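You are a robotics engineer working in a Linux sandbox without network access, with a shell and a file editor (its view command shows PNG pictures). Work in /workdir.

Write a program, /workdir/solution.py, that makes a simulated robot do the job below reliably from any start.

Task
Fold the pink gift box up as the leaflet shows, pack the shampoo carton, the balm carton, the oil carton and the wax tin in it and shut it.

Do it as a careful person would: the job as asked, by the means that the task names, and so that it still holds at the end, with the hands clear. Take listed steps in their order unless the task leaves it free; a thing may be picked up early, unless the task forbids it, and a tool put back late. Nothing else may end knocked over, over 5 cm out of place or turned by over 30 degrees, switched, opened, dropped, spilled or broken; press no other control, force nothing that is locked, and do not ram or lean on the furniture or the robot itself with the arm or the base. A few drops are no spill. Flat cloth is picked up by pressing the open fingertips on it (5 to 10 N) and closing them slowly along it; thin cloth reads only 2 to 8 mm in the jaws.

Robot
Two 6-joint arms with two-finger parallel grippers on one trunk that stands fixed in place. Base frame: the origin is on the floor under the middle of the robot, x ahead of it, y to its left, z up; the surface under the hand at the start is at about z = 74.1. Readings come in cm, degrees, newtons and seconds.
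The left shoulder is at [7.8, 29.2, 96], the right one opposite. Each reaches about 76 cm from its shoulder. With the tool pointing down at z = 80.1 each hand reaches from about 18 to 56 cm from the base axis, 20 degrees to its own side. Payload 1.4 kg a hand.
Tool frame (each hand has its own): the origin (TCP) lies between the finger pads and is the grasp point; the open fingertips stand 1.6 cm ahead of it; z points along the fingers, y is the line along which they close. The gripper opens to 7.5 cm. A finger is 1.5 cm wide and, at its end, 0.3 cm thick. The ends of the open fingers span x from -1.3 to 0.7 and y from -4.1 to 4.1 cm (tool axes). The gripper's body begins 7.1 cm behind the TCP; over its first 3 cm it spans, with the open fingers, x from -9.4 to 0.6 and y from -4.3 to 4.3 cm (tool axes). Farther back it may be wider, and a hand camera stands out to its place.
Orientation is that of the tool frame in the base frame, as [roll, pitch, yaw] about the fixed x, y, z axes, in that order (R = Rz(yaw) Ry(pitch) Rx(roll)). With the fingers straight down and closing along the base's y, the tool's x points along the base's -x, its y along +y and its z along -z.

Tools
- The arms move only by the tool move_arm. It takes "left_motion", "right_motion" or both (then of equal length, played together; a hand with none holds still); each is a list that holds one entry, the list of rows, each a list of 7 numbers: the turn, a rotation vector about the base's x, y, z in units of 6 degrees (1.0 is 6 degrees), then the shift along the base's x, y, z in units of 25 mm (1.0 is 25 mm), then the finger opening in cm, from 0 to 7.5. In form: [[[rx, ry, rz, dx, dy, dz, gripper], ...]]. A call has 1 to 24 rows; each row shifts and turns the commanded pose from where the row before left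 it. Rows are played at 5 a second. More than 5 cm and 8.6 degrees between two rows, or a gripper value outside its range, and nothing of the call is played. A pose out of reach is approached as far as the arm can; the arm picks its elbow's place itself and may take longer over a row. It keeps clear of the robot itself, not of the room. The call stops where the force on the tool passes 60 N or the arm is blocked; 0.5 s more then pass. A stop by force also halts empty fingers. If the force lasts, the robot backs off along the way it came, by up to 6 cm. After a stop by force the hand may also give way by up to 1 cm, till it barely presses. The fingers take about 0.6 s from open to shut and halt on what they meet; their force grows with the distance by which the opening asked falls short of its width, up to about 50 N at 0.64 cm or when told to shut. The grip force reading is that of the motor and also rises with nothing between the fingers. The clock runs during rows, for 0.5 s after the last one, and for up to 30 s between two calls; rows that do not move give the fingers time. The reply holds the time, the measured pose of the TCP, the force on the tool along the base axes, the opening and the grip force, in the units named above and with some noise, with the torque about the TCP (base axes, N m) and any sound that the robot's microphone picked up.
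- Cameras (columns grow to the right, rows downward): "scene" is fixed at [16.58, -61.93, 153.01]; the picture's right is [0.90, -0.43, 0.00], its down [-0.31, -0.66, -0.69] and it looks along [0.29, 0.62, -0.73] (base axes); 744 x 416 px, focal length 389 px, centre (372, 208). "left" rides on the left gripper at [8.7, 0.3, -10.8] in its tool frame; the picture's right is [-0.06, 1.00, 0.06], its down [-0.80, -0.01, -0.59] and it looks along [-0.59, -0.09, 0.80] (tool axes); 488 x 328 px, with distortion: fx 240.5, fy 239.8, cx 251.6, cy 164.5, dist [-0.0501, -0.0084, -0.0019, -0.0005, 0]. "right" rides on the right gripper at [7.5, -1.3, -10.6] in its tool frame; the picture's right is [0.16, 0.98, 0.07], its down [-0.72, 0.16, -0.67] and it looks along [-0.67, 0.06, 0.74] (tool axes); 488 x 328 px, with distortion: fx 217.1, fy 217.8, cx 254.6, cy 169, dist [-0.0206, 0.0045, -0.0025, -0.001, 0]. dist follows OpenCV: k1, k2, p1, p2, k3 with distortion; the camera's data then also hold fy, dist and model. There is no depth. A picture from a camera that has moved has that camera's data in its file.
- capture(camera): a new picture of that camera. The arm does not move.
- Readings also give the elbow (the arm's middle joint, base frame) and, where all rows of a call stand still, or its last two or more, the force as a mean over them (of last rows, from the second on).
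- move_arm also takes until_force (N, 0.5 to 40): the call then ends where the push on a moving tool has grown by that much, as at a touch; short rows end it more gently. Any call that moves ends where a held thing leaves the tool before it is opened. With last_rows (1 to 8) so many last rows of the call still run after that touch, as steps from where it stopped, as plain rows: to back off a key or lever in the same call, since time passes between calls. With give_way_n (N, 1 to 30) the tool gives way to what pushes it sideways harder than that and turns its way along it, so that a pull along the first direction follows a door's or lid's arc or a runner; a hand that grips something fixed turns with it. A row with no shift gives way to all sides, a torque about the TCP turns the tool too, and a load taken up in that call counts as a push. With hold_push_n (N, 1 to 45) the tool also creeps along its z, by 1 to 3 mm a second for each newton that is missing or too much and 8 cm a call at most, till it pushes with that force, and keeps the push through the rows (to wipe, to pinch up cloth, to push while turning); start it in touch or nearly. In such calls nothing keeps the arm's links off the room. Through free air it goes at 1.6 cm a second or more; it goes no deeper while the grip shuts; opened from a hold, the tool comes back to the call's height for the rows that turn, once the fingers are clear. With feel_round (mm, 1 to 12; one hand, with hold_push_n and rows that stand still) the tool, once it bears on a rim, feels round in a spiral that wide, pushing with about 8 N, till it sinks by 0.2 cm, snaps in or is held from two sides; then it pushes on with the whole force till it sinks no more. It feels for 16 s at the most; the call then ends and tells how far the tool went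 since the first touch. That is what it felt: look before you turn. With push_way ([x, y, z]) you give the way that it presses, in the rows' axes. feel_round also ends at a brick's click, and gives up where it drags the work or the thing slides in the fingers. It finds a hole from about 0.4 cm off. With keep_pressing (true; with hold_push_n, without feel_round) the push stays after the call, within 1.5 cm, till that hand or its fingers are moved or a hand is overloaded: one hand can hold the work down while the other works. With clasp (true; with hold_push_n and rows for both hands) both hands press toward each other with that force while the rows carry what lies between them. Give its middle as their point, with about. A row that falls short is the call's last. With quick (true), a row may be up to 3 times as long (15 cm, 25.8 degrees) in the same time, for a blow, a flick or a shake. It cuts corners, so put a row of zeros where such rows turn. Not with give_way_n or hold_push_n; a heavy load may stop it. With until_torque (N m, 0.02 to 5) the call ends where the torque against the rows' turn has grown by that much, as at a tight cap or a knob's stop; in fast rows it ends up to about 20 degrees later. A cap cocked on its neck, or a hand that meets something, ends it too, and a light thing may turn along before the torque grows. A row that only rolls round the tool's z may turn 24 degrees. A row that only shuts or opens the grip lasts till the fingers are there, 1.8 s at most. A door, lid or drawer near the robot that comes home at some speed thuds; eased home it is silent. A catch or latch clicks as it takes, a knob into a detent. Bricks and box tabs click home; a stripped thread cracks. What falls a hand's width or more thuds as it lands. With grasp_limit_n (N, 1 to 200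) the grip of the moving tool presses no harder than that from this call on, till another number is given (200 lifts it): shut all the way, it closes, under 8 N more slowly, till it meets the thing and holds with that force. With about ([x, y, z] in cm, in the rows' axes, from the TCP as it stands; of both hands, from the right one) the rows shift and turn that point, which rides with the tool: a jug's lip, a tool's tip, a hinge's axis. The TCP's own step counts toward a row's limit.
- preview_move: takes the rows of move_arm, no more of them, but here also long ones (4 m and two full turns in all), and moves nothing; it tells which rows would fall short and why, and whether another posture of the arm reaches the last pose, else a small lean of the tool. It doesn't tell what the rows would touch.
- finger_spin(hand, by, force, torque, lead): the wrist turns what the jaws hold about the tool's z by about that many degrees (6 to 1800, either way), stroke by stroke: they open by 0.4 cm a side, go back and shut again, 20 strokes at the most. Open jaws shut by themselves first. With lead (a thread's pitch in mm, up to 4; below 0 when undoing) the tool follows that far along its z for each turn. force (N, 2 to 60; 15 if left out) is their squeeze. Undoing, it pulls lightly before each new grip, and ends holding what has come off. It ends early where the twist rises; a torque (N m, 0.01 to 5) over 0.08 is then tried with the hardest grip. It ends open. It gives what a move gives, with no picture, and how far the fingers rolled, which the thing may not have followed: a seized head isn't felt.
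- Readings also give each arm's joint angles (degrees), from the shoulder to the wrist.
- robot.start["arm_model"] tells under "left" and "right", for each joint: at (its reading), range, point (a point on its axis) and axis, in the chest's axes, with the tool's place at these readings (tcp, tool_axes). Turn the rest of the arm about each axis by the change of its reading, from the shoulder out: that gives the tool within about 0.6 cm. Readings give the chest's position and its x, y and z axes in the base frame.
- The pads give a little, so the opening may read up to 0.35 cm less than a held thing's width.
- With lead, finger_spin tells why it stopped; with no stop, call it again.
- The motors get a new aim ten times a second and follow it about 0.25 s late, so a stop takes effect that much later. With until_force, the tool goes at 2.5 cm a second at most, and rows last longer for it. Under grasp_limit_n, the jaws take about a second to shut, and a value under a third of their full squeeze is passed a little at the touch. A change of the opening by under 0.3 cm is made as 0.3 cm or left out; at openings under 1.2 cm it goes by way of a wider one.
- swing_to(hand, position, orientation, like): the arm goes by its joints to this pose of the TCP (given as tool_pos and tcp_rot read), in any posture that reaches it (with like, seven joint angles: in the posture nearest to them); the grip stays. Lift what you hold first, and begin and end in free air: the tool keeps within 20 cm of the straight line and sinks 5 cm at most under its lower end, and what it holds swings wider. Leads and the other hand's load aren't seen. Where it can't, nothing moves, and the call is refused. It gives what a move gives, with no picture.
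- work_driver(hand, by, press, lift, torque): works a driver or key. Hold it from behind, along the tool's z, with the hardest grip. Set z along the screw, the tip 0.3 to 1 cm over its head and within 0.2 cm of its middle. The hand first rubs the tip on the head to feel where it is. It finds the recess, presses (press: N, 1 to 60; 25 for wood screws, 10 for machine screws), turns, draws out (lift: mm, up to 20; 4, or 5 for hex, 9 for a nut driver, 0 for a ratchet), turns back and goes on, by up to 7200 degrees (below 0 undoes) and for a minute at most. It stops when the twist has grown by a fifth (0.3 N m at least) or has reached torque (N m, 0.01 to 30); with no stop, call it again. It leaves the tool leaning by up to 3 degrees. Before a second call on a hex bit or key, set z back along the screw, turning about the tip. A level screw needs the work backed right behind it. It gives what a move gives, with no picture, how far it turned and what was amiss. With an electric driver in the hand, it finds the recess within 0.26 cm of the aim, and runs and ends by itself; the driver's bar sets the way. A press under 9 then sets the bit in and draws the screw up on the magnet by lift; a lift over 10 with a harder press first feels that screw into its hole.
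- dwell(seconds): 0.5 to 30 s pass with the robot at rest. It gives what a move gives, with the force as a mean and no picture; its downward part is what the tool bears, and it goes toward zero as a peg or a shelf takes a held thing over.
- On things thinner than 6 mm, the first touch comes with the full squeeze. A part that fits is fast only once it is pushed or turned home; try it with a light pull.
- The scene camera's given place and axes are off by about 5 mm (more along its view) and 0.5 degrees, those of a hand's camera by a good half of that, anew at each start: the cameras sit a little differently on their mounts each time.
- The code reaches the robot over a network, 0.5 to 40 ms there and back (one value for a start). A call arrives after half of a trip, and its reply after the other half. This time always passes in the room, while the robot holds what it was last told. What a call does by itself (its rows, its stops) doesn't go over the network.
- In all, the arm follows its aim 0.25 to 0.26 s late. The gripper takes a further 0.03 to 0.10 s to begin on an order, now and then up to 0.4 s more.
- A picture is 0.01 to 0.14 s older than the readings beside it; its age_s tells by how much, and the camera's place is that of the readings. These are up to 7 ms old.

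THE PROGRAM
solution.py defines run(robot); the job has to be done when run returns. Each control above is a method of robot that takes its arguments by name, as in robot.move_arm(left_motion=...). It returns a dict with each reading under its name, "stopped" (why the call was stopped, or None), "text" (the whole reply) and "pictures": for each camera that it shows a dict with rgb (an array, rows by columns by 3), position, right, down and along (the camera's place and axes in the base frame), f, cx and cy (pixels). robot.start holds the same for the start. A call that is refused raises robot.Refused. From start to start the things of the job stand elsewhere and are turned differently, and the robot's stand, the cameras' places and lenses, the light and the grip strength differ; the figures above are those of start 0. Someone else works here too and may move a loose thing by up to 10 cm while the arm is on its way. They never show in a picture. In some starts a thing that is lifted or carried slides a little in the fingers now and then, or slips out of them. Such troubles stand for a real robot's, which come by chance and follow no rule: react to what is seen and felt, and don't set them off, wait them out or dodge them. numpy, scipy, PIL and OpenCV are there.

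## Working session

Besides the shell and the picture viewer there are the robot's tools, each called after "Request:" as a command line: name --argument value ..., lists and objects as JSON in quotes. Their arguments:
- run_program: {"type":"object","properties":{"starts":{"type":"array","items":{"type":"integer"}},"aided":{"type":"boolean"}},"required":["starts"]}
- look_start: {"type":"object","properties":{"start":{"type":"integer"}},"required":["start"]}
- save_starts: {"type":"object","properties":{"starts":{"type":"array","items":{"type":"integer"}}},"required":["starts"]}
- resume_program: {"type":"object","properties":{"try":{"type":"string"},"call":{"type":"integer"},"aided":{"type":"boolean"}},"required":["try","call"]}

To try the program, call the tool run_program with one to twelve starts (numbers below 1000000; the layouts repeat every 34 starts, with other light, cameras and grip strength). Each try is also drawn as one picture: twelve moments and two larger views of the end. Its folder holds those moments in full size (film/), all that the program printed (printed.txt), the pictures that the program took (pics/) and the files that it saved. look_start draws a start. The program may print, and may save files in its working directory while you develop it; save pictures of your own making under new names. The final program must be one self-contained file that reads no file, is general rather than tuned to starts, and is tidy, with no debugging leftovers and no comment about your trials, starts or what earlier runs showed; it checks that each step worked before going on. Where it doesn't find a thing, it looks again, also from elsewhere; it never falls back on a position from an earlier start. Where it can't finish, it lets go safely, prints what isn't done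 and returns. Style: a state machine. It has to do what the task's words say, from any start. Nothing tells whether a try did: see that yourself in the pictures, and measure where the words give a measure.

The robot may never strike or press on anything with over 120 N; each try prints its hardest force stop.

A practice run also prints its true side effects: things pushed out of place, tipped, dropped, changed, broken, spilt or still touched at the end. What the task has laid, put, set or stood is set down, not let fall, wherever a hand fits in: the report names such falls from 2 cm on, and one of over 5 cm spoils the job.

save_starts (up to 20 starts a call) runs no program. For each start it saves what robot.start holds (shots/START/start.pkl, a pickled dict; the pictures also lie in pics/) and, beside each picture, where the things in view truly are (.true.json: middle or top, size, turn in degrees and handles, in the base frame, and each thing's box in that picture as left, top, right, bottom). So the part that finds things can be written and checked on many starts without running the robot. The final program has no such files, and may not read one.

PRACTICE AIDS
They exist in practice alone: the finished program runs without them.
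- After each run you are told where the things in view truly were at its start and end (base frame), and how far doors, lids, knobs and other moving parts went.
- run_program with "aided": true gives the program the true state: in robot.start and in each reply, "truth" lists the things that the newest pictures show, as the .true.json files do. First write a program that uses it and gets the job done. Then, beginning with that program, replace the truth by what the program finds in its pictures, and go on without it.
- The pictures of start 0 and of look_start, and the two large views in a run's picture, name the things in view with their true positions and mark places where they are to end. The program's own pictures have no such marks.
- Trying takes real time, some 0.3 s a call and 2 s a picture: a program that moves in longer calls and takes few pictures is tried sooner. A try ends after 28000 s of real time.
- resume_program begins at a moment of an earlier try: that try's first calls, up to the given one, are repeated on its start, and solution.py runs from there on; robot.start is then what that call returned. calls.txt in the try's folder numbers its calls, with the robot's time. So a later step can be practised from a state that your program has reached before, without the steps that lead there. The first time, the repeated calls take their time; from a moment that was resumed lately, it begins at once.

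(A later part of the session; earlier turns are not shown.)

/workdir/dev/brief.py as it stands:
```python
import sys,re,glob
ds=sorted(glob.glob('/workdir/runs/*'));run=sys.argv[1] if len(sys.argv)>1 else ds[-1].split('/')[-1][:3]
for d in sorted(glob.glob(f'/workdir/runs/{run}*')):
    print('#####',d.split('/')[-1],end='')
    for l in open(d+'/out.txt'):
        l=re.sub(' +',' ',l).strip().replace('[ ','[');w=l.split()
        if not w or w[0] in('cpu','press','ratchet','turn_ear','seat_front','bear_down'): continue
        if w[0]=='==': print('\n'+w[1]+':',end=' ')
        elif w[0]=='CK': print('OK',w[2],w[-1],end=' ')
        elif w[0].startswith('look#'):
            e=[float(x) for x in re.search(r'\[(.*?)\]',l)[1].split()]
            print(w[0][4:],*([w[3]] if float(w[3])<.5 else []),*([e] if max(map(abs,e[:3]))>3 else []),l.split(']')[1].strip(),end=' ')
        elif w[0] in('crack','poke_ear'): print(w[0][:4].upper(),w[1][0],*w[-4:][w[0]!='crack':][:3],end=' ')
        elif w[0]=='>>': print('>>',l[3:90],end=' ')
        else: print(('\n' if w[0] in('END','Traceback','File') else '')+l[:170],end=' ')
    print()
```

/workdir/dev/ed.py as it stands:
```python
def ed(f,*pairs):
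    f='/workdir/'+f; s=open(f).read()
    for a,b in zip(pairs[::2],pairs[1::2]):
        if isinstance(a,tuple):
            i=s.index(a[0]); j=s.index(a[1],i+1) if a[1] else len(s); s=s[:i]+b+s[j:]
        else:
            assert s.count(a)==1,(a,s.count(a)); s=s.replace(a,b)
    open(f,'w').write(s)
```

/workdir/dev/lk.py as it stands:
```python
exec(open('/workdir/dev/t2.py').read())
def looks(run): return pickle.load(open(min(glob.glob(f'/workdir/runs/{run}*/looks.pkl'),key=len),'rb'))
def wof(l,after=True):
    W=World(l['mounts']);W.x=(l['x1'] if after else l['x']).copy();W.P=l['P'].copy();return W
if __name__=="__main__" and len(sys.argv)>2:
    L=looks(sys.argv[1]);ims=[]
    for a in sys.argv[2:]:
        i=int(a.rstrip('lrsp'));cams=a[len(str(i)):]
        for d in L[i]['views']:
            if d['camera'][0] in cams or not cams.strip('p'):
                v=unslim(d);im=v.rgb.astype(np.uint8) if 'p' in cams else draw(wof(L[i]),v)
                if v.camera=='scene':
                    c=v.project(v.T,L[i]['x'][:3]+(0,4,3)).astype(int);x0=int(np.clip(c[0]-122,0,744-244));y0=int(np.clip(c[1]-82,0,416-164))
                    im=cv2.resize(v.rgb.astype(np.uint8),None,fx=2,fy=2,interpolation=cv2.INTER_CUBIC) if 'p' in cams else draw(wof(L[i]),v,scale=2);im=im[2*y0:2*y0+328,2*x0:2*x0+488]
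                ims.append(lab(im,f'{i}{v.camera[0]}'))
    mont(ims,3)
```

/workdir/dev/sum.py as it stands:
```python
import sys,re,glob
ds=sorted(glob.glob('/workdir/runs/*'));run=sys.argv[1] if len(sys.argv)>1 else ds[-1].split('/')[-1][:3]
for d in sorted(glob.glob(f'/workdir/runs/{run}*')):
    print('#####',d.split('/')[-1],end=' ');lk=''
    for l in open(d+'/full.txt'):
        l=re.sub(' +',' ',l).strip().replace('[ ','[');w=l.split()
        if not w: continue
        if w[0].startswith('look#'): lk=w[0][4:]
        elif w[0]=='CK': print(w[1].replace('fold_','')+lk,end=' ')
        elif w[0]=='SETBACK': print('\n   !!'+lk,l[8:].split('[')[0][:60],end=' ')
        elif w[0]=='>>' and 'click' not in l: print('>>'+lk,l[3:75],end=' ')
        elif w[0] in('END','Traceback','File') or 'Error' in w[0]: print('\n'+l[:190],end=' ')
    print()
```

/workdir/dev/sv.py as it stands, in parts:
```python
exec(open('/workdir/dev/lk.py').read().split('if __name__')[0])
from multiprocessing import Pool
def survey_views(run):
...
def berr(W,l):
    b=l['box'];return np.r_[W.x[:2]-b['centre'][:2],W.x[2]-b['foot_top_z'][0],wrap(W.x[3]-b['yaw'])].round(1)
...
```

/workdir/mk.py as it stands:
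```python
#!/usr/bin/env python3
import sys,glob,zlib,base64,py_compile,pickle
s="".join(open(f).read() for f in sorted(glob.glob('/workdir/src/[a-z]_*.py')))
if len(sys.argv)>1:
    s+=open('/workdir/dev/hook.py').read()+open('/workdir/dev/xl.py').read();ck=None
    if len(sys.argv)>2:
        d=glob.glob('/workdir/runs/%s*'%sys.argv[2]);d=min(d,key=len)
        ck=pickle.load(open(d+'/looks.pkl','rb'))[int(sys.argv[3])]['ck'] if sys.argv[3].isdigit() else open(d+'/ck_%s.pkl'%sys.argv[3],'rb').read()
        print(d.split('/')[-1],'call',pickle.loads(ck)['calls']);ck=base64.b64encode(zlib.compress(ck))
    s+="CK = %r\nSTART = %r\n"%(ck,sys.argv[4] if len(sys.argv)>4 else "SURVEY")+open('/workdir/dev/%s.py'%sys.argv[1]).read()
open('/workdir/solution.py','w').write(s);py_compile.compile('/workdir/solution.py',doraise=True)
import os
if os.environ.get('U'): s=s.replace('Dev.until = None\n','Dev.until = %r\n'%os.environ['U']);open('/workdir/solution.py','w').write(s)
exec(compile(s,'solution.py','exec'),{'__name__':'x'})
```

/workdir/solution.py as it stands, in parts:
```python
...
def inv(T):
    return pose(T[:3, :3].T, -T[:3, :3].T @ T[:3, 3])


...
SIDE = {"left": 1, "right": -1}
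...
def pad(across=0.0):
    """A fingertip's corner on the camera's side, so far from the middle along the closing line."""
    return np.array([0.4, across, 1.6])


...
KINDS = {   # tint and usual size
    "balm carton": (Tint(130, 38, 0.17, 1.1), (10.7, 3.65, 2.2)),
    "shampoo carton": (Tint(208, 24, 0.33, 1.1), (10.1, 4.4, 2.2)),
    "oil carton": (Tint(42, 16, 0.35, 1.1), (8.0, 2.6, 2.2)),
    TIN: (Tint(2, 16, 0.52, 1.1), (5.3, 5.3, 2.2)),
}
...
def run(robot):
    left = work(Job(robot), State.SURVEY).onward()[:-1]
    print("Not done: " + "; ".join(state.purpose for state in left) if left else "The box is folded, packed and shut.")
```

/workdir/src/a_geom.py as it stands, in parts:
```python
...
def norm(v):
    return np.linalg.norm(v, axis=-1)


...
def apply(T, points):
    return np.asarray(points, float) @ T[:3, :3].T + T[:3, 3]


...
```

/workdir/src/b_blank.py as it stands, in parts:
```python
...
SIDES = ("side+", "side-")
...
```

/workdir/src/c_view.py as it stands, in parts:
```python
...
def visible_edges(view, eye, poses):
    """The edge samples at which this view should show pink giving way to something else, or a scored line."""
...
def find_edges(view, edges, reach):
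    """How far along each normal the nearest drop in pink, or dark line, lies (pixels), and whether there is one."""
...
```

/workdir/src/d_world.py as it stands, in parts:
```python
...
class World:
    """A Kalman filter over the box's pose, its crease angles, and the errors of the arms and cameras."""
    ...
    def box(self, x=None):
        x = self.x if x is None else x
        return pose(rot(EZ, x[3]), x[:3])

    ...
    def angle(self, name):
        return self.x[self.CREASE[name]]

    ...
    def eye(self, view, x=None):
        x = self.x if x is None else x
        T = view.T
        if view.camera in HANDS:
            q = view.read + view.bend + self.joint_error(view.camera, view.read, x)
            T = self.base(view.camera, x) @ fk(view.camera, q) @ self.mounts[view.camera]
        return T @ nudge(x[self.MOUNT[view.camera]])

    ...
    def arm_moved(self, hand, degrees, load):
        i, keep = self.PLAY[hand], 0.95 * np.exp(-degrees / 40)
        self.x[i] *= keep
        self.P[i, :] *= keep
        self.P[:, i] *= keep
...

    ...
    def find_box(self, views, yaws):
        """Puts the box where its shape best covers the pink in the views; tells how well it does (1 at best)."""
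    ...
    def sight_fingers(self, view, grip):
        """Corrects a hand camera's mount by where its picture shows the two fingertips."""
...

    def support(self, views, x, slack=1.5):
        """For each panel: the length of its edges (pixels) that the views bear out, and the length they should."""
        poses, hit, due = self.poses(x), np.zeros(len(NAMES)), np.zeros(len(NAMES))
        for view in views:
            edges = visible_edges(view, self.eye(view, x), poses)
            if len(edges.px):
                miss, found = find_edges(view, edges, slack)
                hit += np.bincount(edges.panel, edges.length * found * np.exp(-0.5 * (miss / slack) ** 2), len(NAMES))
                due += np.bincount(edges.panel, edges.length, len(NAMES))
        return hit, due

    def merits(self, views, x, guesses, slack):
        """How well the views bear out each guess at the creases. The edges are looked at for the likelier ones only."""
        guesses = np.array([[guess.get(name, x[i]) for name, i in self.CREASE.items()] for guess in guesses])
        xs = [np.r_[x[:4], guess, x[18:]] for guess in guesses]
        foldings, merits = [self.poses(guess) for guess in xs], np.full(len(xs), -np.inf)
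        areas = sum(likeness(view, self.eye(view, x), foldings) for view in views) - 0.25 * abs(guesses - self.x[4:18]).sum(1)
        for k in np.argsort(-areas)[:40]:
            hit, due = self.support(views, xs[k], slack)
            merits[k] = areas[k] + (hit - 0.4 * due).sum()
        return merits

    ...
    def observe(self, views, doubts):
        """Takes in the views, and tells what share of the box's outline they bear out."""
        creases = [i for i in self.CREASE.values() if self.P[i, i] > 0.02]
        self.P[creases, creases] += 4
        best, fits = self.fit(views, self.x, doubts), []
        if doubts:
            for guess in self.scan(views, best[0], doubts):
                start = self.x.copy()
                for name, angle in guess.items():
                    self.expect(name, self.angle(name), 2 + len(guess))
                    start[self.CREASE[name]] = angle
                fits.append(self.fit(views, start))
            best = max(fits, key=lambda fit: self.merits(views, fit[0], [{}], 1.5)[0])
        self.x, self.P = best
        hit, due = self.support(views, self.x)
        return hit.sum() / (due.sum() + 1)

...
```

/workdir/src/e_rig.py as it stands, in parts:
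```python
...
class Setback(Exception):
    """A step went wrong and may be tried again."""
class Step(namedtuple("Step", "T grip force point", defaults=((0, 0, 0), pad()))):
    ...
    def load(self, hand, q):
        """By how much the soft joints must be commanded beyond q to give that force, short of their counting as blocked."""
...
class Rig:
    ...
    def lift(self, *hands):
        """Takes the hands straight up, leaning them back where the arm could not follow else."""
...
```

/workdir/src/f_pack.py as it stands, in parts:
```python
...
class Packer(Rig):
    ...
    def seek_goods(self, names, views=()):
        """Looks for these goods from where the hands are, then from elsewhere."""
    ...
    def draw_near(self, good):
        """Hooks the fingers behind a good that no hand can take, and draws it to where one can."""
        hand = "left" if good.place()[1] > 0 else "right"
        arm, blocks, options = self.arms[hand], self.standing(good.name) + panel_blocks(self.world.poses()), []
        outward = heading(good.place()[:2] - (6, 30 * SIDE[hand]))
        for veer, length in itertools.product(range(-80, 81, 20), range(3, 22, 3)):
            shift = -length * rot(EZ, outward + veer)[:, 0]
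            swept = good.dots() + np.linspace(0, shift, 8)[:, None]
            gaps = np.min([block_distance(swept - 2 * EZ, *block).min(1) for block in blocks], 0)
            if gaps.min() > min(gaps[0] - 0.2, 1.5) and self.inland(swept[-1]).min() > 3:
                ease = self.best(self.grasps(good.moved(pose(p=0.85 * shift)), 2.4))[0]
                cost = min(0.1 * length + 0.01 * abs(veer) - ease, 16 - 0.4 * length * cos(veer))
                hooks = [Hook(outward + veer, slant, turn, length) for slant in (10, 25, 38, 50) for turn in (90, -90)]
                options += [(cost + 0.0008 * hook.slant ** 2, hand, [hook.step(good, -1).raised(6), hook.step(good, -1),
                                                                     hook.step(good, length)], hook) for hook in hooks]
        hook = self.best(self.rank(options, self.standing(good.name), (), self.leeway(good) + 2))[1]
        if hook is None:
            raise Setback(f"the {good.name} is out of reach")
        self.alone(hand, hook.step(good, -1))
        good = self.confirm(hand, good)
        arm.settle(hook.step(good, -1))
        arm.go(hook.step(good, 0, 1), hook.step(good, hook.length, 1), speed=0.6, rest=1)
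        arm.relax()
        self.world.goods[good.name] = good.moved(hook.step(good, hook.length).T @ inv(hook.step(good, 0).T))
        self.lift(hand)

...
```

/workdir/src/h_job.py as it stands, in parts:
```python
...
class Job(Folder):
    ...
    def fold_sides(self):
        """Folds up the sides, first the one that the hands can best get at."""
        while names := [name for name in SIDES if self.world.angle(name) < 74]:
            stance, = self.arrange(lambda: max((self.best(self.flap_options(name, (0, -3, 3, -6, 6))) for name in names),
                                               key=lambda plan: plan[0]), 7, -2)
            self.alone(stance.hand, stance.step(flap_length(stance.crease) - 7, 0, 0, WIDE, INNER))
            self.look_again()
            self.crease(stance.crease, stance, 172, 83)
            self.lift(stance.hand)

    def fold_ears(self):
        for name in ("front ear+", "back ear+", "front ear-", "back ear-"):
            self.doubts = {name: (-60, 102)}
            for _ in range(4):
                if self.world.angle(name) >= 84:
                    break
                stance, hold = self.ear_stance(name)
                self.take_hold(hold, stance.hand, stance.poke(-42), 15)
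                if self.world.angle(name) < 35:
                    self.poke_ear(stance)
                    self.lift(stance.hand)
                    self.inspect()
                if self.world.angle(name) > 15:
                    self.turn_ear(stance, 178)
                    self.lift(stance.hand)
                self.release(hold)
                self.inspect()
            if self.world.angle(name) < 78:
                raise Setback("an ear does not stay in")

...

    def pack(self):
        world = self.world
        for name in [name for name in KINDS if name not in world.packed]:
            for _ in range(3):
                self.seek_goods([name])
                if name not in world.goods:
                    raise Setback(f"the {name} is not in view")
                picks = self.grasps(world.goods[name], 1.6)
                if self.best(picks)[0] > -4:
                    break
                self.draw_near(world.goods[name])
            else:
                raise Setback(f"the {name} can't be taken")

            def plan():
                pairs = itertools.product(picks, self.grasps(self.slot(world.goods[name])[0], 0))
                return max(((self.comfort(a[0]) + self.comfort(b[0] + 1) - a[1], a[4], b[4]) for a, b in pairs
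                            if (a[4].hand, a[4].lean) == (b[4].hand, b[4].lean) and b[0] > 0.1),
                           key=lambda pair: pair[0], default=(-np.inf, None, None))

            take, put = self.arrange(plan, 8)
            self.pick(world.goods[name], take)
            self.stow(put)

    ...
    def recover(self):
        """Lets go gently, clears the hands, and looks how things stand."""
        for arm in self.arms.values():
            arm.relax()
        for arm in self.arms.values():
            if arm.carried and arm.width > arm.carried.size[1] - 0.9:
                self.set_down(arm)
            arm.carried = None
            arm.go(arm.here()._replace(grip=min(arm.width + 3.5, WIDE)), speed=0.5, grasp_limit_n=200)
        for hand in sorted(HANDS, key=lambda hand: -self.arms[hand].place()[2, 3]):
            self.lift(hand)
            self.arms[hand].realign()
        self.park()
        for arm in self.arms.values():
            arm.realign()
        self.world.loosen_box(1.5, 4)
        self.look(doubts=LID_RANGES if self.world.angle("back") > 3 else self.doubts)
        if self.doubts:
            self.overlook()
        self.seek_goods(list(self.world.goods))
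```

```bash
cd /workdir && cat > /tmp/e2.py <<'E'
exec(open('dev/ed.py').read())
ed('src/h_job.py','self.seek_goods(list(self.world.goods))','self.seek_goods(self.unpacked())',
'for name in [name for name in KINDS if name not in world.packed]:','for name in self.unpacked():',
'''    def pack(self):''','''    def unpacked(self):
        return [name for name in KINDS if name not in self.world.packed]

    def pack(self):''',
'''        while names := [name for name in SIDES if self.world.angle(name) < 74]:
''','''        for _ in range(4):
            names = [name for name in SIDES if self.world.angle(name) < 74]
            if not names:
                return
''',
'''172, 83)
            self.lift(stance.hand)
''','''172, 83)
            self.lift(stance.hand)
        raise Setback("a side does not stay up")
''')
ed('src/f_pack.py','(6, 30 * SIDE[hand])','SHOULDER[hand][:2]')
ed('dev/lk.py',"W.P=l['P'].copy();return W","W.P=l['P'].copy()\n    if len(W.x)==60: W.x=np.r_[W.x,np.zeros(12)];W.P=np.pad(W.P,(0,12));W.P[60:,60:]=np.eye(12)*1e-4\n    return W")
E
python3 /tmp/e2.py; cat > dev/q4.py <<'E'
exec(open('/workdir/dev/sv.py').read().split('\nif __name__')[0])
R=pickle.load(open('/workdir/v/cal.pkl','rb'))
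def one(run):
    L,V=survey_views(run);W=World(L[0]['mounts'])
    W.find_box(V[:3],np.arange(-180,180,4));ms=[W.observe(V[:3],{})]
    for v in V[3:]:
        W.arm_moved(v.camera,80,np.zeros(6));W.sight_fingers(v,3.0);ms.append(W.observe([v],{}))
    out=[]
    for w in (wof(L[0]),W):
        es=[]
        for h,rows in R[run].items():
            for r in rows:
                if r['n']<0: continue
                v=V[0].__class__.__new__(View);v.camera,v.read,v.bend,v.T=h,r['q'],r['bend']*(1 if w is not W else .3),None
                B=r['B']@inv(rows[0]['B'])@w.box() if 0 else w.box()@inv(rows[0]['B'])@r['B']
                M=inv(w.mounts[h]);es.append(norm(apply(w.eye(v)@M,pad())-apply(B@r['cam']@M,pad())))
        out.append(np.percentile(es,[50,90]))
    return run[9:],round(min(ms),2),berr(wof(L[0]),L[0]),berr(W,L[0]),*out
for o in Pool(2).map(one,list(R)): print(*o)
E
OMP_NUM_THREADS=1 python3 dev/q4.py
```

```text
0 0.5 [-1.7  0.3  0.1  0.9] [-0.1 -0.1  0.1  0.2] [0.46 0.77] [0.25 0.42]
1 0.55 [-0.4  0.1 -0.1 -0.3] [-0.   0.3 -0.  -0.2] [0.47 0.61] [0.25 0.44]
6 0.48 [ 0.1  0.8 -0.2  1.3] [ 0.1 -0.  -0.1  0.1] [0.48 0.77] [0.31 0.62]
9 0.49 [-0.7  0.5 -0.   1. ] [ 0.1 -0.   0.1  0.2] [0.44 0.63] [0.26 0.5 ]
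10 0.5 [ 0.4 -0.4 -0.1 -0.5] [ 0.  -0.3 -0.  -0.3] [0.42 0.78] [0.25 0.47]
16 0.64 [ 0.2  0.  -0.2 -0.5] [-0.1  0.1 -0.  -0.3] [0.47 0.73] [0.25 0.44]
19 0.43 [-0.4 -0.7 -0.  -1.6] [-0.1 -0.1 -0.  -0.8] [0.5  0.99] [0.35 0.56]
22 0.58 [-1.5  1.1 -0.1  2.5] [-0.  -0.   0.3  0.6] [0.59 1.31] [0.41 1.05]
4 0.58 [-0.7  0.2 -0.4  0.5] [-0.2 -0.  -0.   0.2] [0.38 0.57] [0.29 0.52]
8 0.55 [-1.4 -0.5 -0.2 -0.8] [-0.2 -0.   0.1 -0.2] [0.43 0.69] [0.31 0.59]
11 0.52 [-0.  -0.7 -0.1 -0.9] [ 0.1 -0.  -0.  -0.2] [0.39 0.65] [0.21 0.48]
12 0.46 [-0.6 -0.3  0.  -0.2] [-0.   0.2  0.2  0.4] [0.36 0.6 ] [0.36 0.53]
```

```bash
cd /workdir && export OMP_NUM_THREADS=1 && python3 dev/ve.py make 082_ 079_start{4,8,11,12} && time python3 dev/ve.py v && cat > /tmp/e3.py <<'E'
exec(open('dev/ed.py').read())
ed('src/d_world.py',('    def support(self','    def merits'),
'''    def support(self, views, x, slack=1.5):
        """The length of the box's outline (pixels) that the views bear out, and the length they should."""
        poses, hit, due = self.poses(x), 0.0, 0.0
        for view in views:
            edges = visible_edges(view, self.eye(view, x), poses)
            if len(edges.px):
                (miss, found), length = find_edges(view, edges, slack), edges.length * ~edges.scored
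                hit, due = hit + length @ (found * np.exp(-0.5 * (miss / slack) ** 2)), due + length.sum()
        return hit, due

''','(hit - 0.4 * due).sum()','hit - 0.4 * due','hit.sum() / (due.sum() + 1)','hit / (due + 1)')
E
python3 /tmp/e3.py
```

```text
229
v back(27) 1.5/5/2 ear(54) 1.5/11/2 flap(12) 1.1/3/1 front(25) 4.0/11/8 lid(2) 2.8/0/0 side(98) 1.9/11/7 wing(11) 1.6/2/1
79.11#50front[-2,-18] 79.12#48front[0,-44] 79.4#53front[1,-23] 79.4#102flap[-15] 79.8#63front[0,-25] 82.0#56front[-1,-17] 82.0#69back[6,20] 82.1#10side[14,2,-15] 82.1#15side[23,6,3] 82.10#57front[-1,-26] 82.10#64back[4,19] 82.16#55front[0,-16] 82.16#67wing[-12] 82.19#11side[13,-12,-2] 82.22#50side[-23] 82.22#52side[-27] 82.22#54side[-16] 82.22#56side[-24] 82.22#71ear[-13] 82.22#86ear[-20] 82.22#113front[2,-16] 82.6#72side[11,-1,2]
real	5m4.514s
user	9m53.346s
sys	0m0.581s
```

```bash
cd /workdir && export OMP_NUM_THREADS=1 && grep -c "~edges.scored" src/d_world.py; time python3 dev/ve.py v
```

```text
1
v back(27) 1.9/5/2 ear(54) 1.7/9/0 flap(12) 1.1/2/1 front(25) 5.5/13/8 lid(2) 2.8/0/0 side(98) 2.0/18/10 wing(11) 1.6/2/1
79.11#50front[-2,-18] 79.12#48front[0,-44] 79.4#53front[1,-23] 79.4#102flap[-15] 79.8#63front[0,-25] 82.0#24side[-1,1,13] 82.0#37ear[-12] 82.0#56front[-1,-17] 82.0#69back[2,25] 82.1#10side[14,2,-15] 82.1#15side[23,6,3] 82.1#16side[19,3,2] 82.10#57front[-1,-32] 82.10#64back[4,19] 82.16#39ear[-11] 82.16#55front[0,-16] 82.16#67wing[-12] 82.19#11side[13,-12,-2] 82.22#11side[4,17,13] 82.22#50side[-16] 82.22#52side[-27] 82.22#54side[-16] 82.22#56side[-24] 82.22#113front[2,-16] 82.6#72side[11,-1,2]
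real	3m47.629s
user	7m20.590s
sys	0m0.654s
```

```bash
cd /workdir && cat > /tmp/e3.py <<'E'
exec(open('dev/ed.py').read())
ed('src/d_world.py','def support(self, views, x, slack=1.5):','def support(self, views, x, slack, creases):',
"The length of the box's outline (pixels) that","The length of cut edges, and creases if asked, (pixels) that",
'edges.length * ~edges.scored','edges.length * (creases | ~edges.scored)',
'self.support(views, xs[k], slack)','self.support(views, xs[k], slack, True)','self.support(views, self.x)','self.support(views, self.x, 1.5, False)')
E
python3 /tmp/e3.py; grep -n "fold_side\|ONE_SIDE\|support" dev/hook.py dev/x1.py dev/sum.py dev/brief.py | cut -c1-200; cat dev/x1.py; ./mk.py x1 && cp -r src dev/old/src_085
```

```text
dev/hook.py:61:    hit, due = W.support(views, W.x)
def main(robot):
    Dev.cheat = False; Dev.verbose = 0; Dev.maxfails = 7; Dev.until = None
    work(restore(Job, robot) if CK else Job(robot), State[START])
```

```bash
cd /workdir && sed -n 52,75p dev/hook.py | cut -c1-260; sed -i 's/W.support(views, W.x)/map(np.array, W.support(views, W.x, 1.5, False))/' dev/hook.py && ./mk.py x1
```

```text
    return dict(camera=v.camera, T=v.T, pic=v.pic, free=np.packbits(v.free), read=v.read, bend=v.bend)
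_vi = View.__init__
def vi(self, camera, picture, gains=1):
    _vi(self, camera, picture, gains); self.pic = dict(picture, gains=gains); self.pic["rgb"] = cv2.imencode(".png", np.asarray(picture["rgb"], np.uint8))[1]
View.__init__ = vi
def look(self, cameras=(*HANDS, "scene"), doubts=None, earlier=()):
    W = self.world; x0, P0 = W.x.copy(), W.P.copy()
    views = _look(self, cameras, doubts, earlier)
    if Dev.keep: Dev.looks.append(dict(views=[slim(v) for v in (*earlier, *views)], ck=pickle.dumps(snap(self)), x=x0, P=P0, x1=W.x.copy(), doubts=doubts, ang=dict(Dev.ang), box=Dev.box, things=dict(Dev.things), mounts=W.mounts, call=Dev.calls))
    hit, due = W.support(views, W.x)
    bad = {n: (round(W.angle(n)), round(a)) for n, a in Dev.ang.items() if abs(W.angle(n) - a) > 5 + 12 * (a < 0) or n in "&".join(doubts or {}).split("&")}
    e = W.x[:4] - [*Dev.box["centre"][:2], Dev.box["foot_top_z"][0], Dev.box["yaw"]] if Dev.box else W.x[:4]
    loud = bad or Dev.verbose > 1 or abs(e[:3]).max() > 2.5 or hit.sum() < 0.5 * due.sum()
    (P if loud else V)(f" look#{len(Dev.looks)-1} c{Dev.calls}", "".join(c[0] for c in cameras), "%.2f" % (hit.sum() / (due.sum() + 1)), e.round(1), " ".join(f"{AB[n]}:{a}/{b}" for n, (a, b) in bad.items()))
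    if Dev.cheat:
        for n, (a, b) in bad.items():
            if abs(a - b) > 6: W.expect(n, b, 2)
    return views
Rig.look = look
def snap(rig):
    return dict(world={k: v for k, v in rig.world.__dict__.items() if k not in ("goods", "packed")}, goods={n: tuple(g) for n, g in rig.world.goods.items()}, packed={n: tuple(g) for n, g in rig.world.packed.items()},
             arms={h: {k: (v and tuple(v) if k == "carried" else v) for k, v in a.__dict__.items() if k not in ("robot", "world", "mate")} for h, a in rig.arms.items()},
             rig={k: v for k, v in rig.__dict__.items() if k not in ("robot", "world", "arms")}, ang=Dev.ang, box=Dev.box, things=Dev.things, calls=Dev.calls)
def checkpoint(rig, tag):
```

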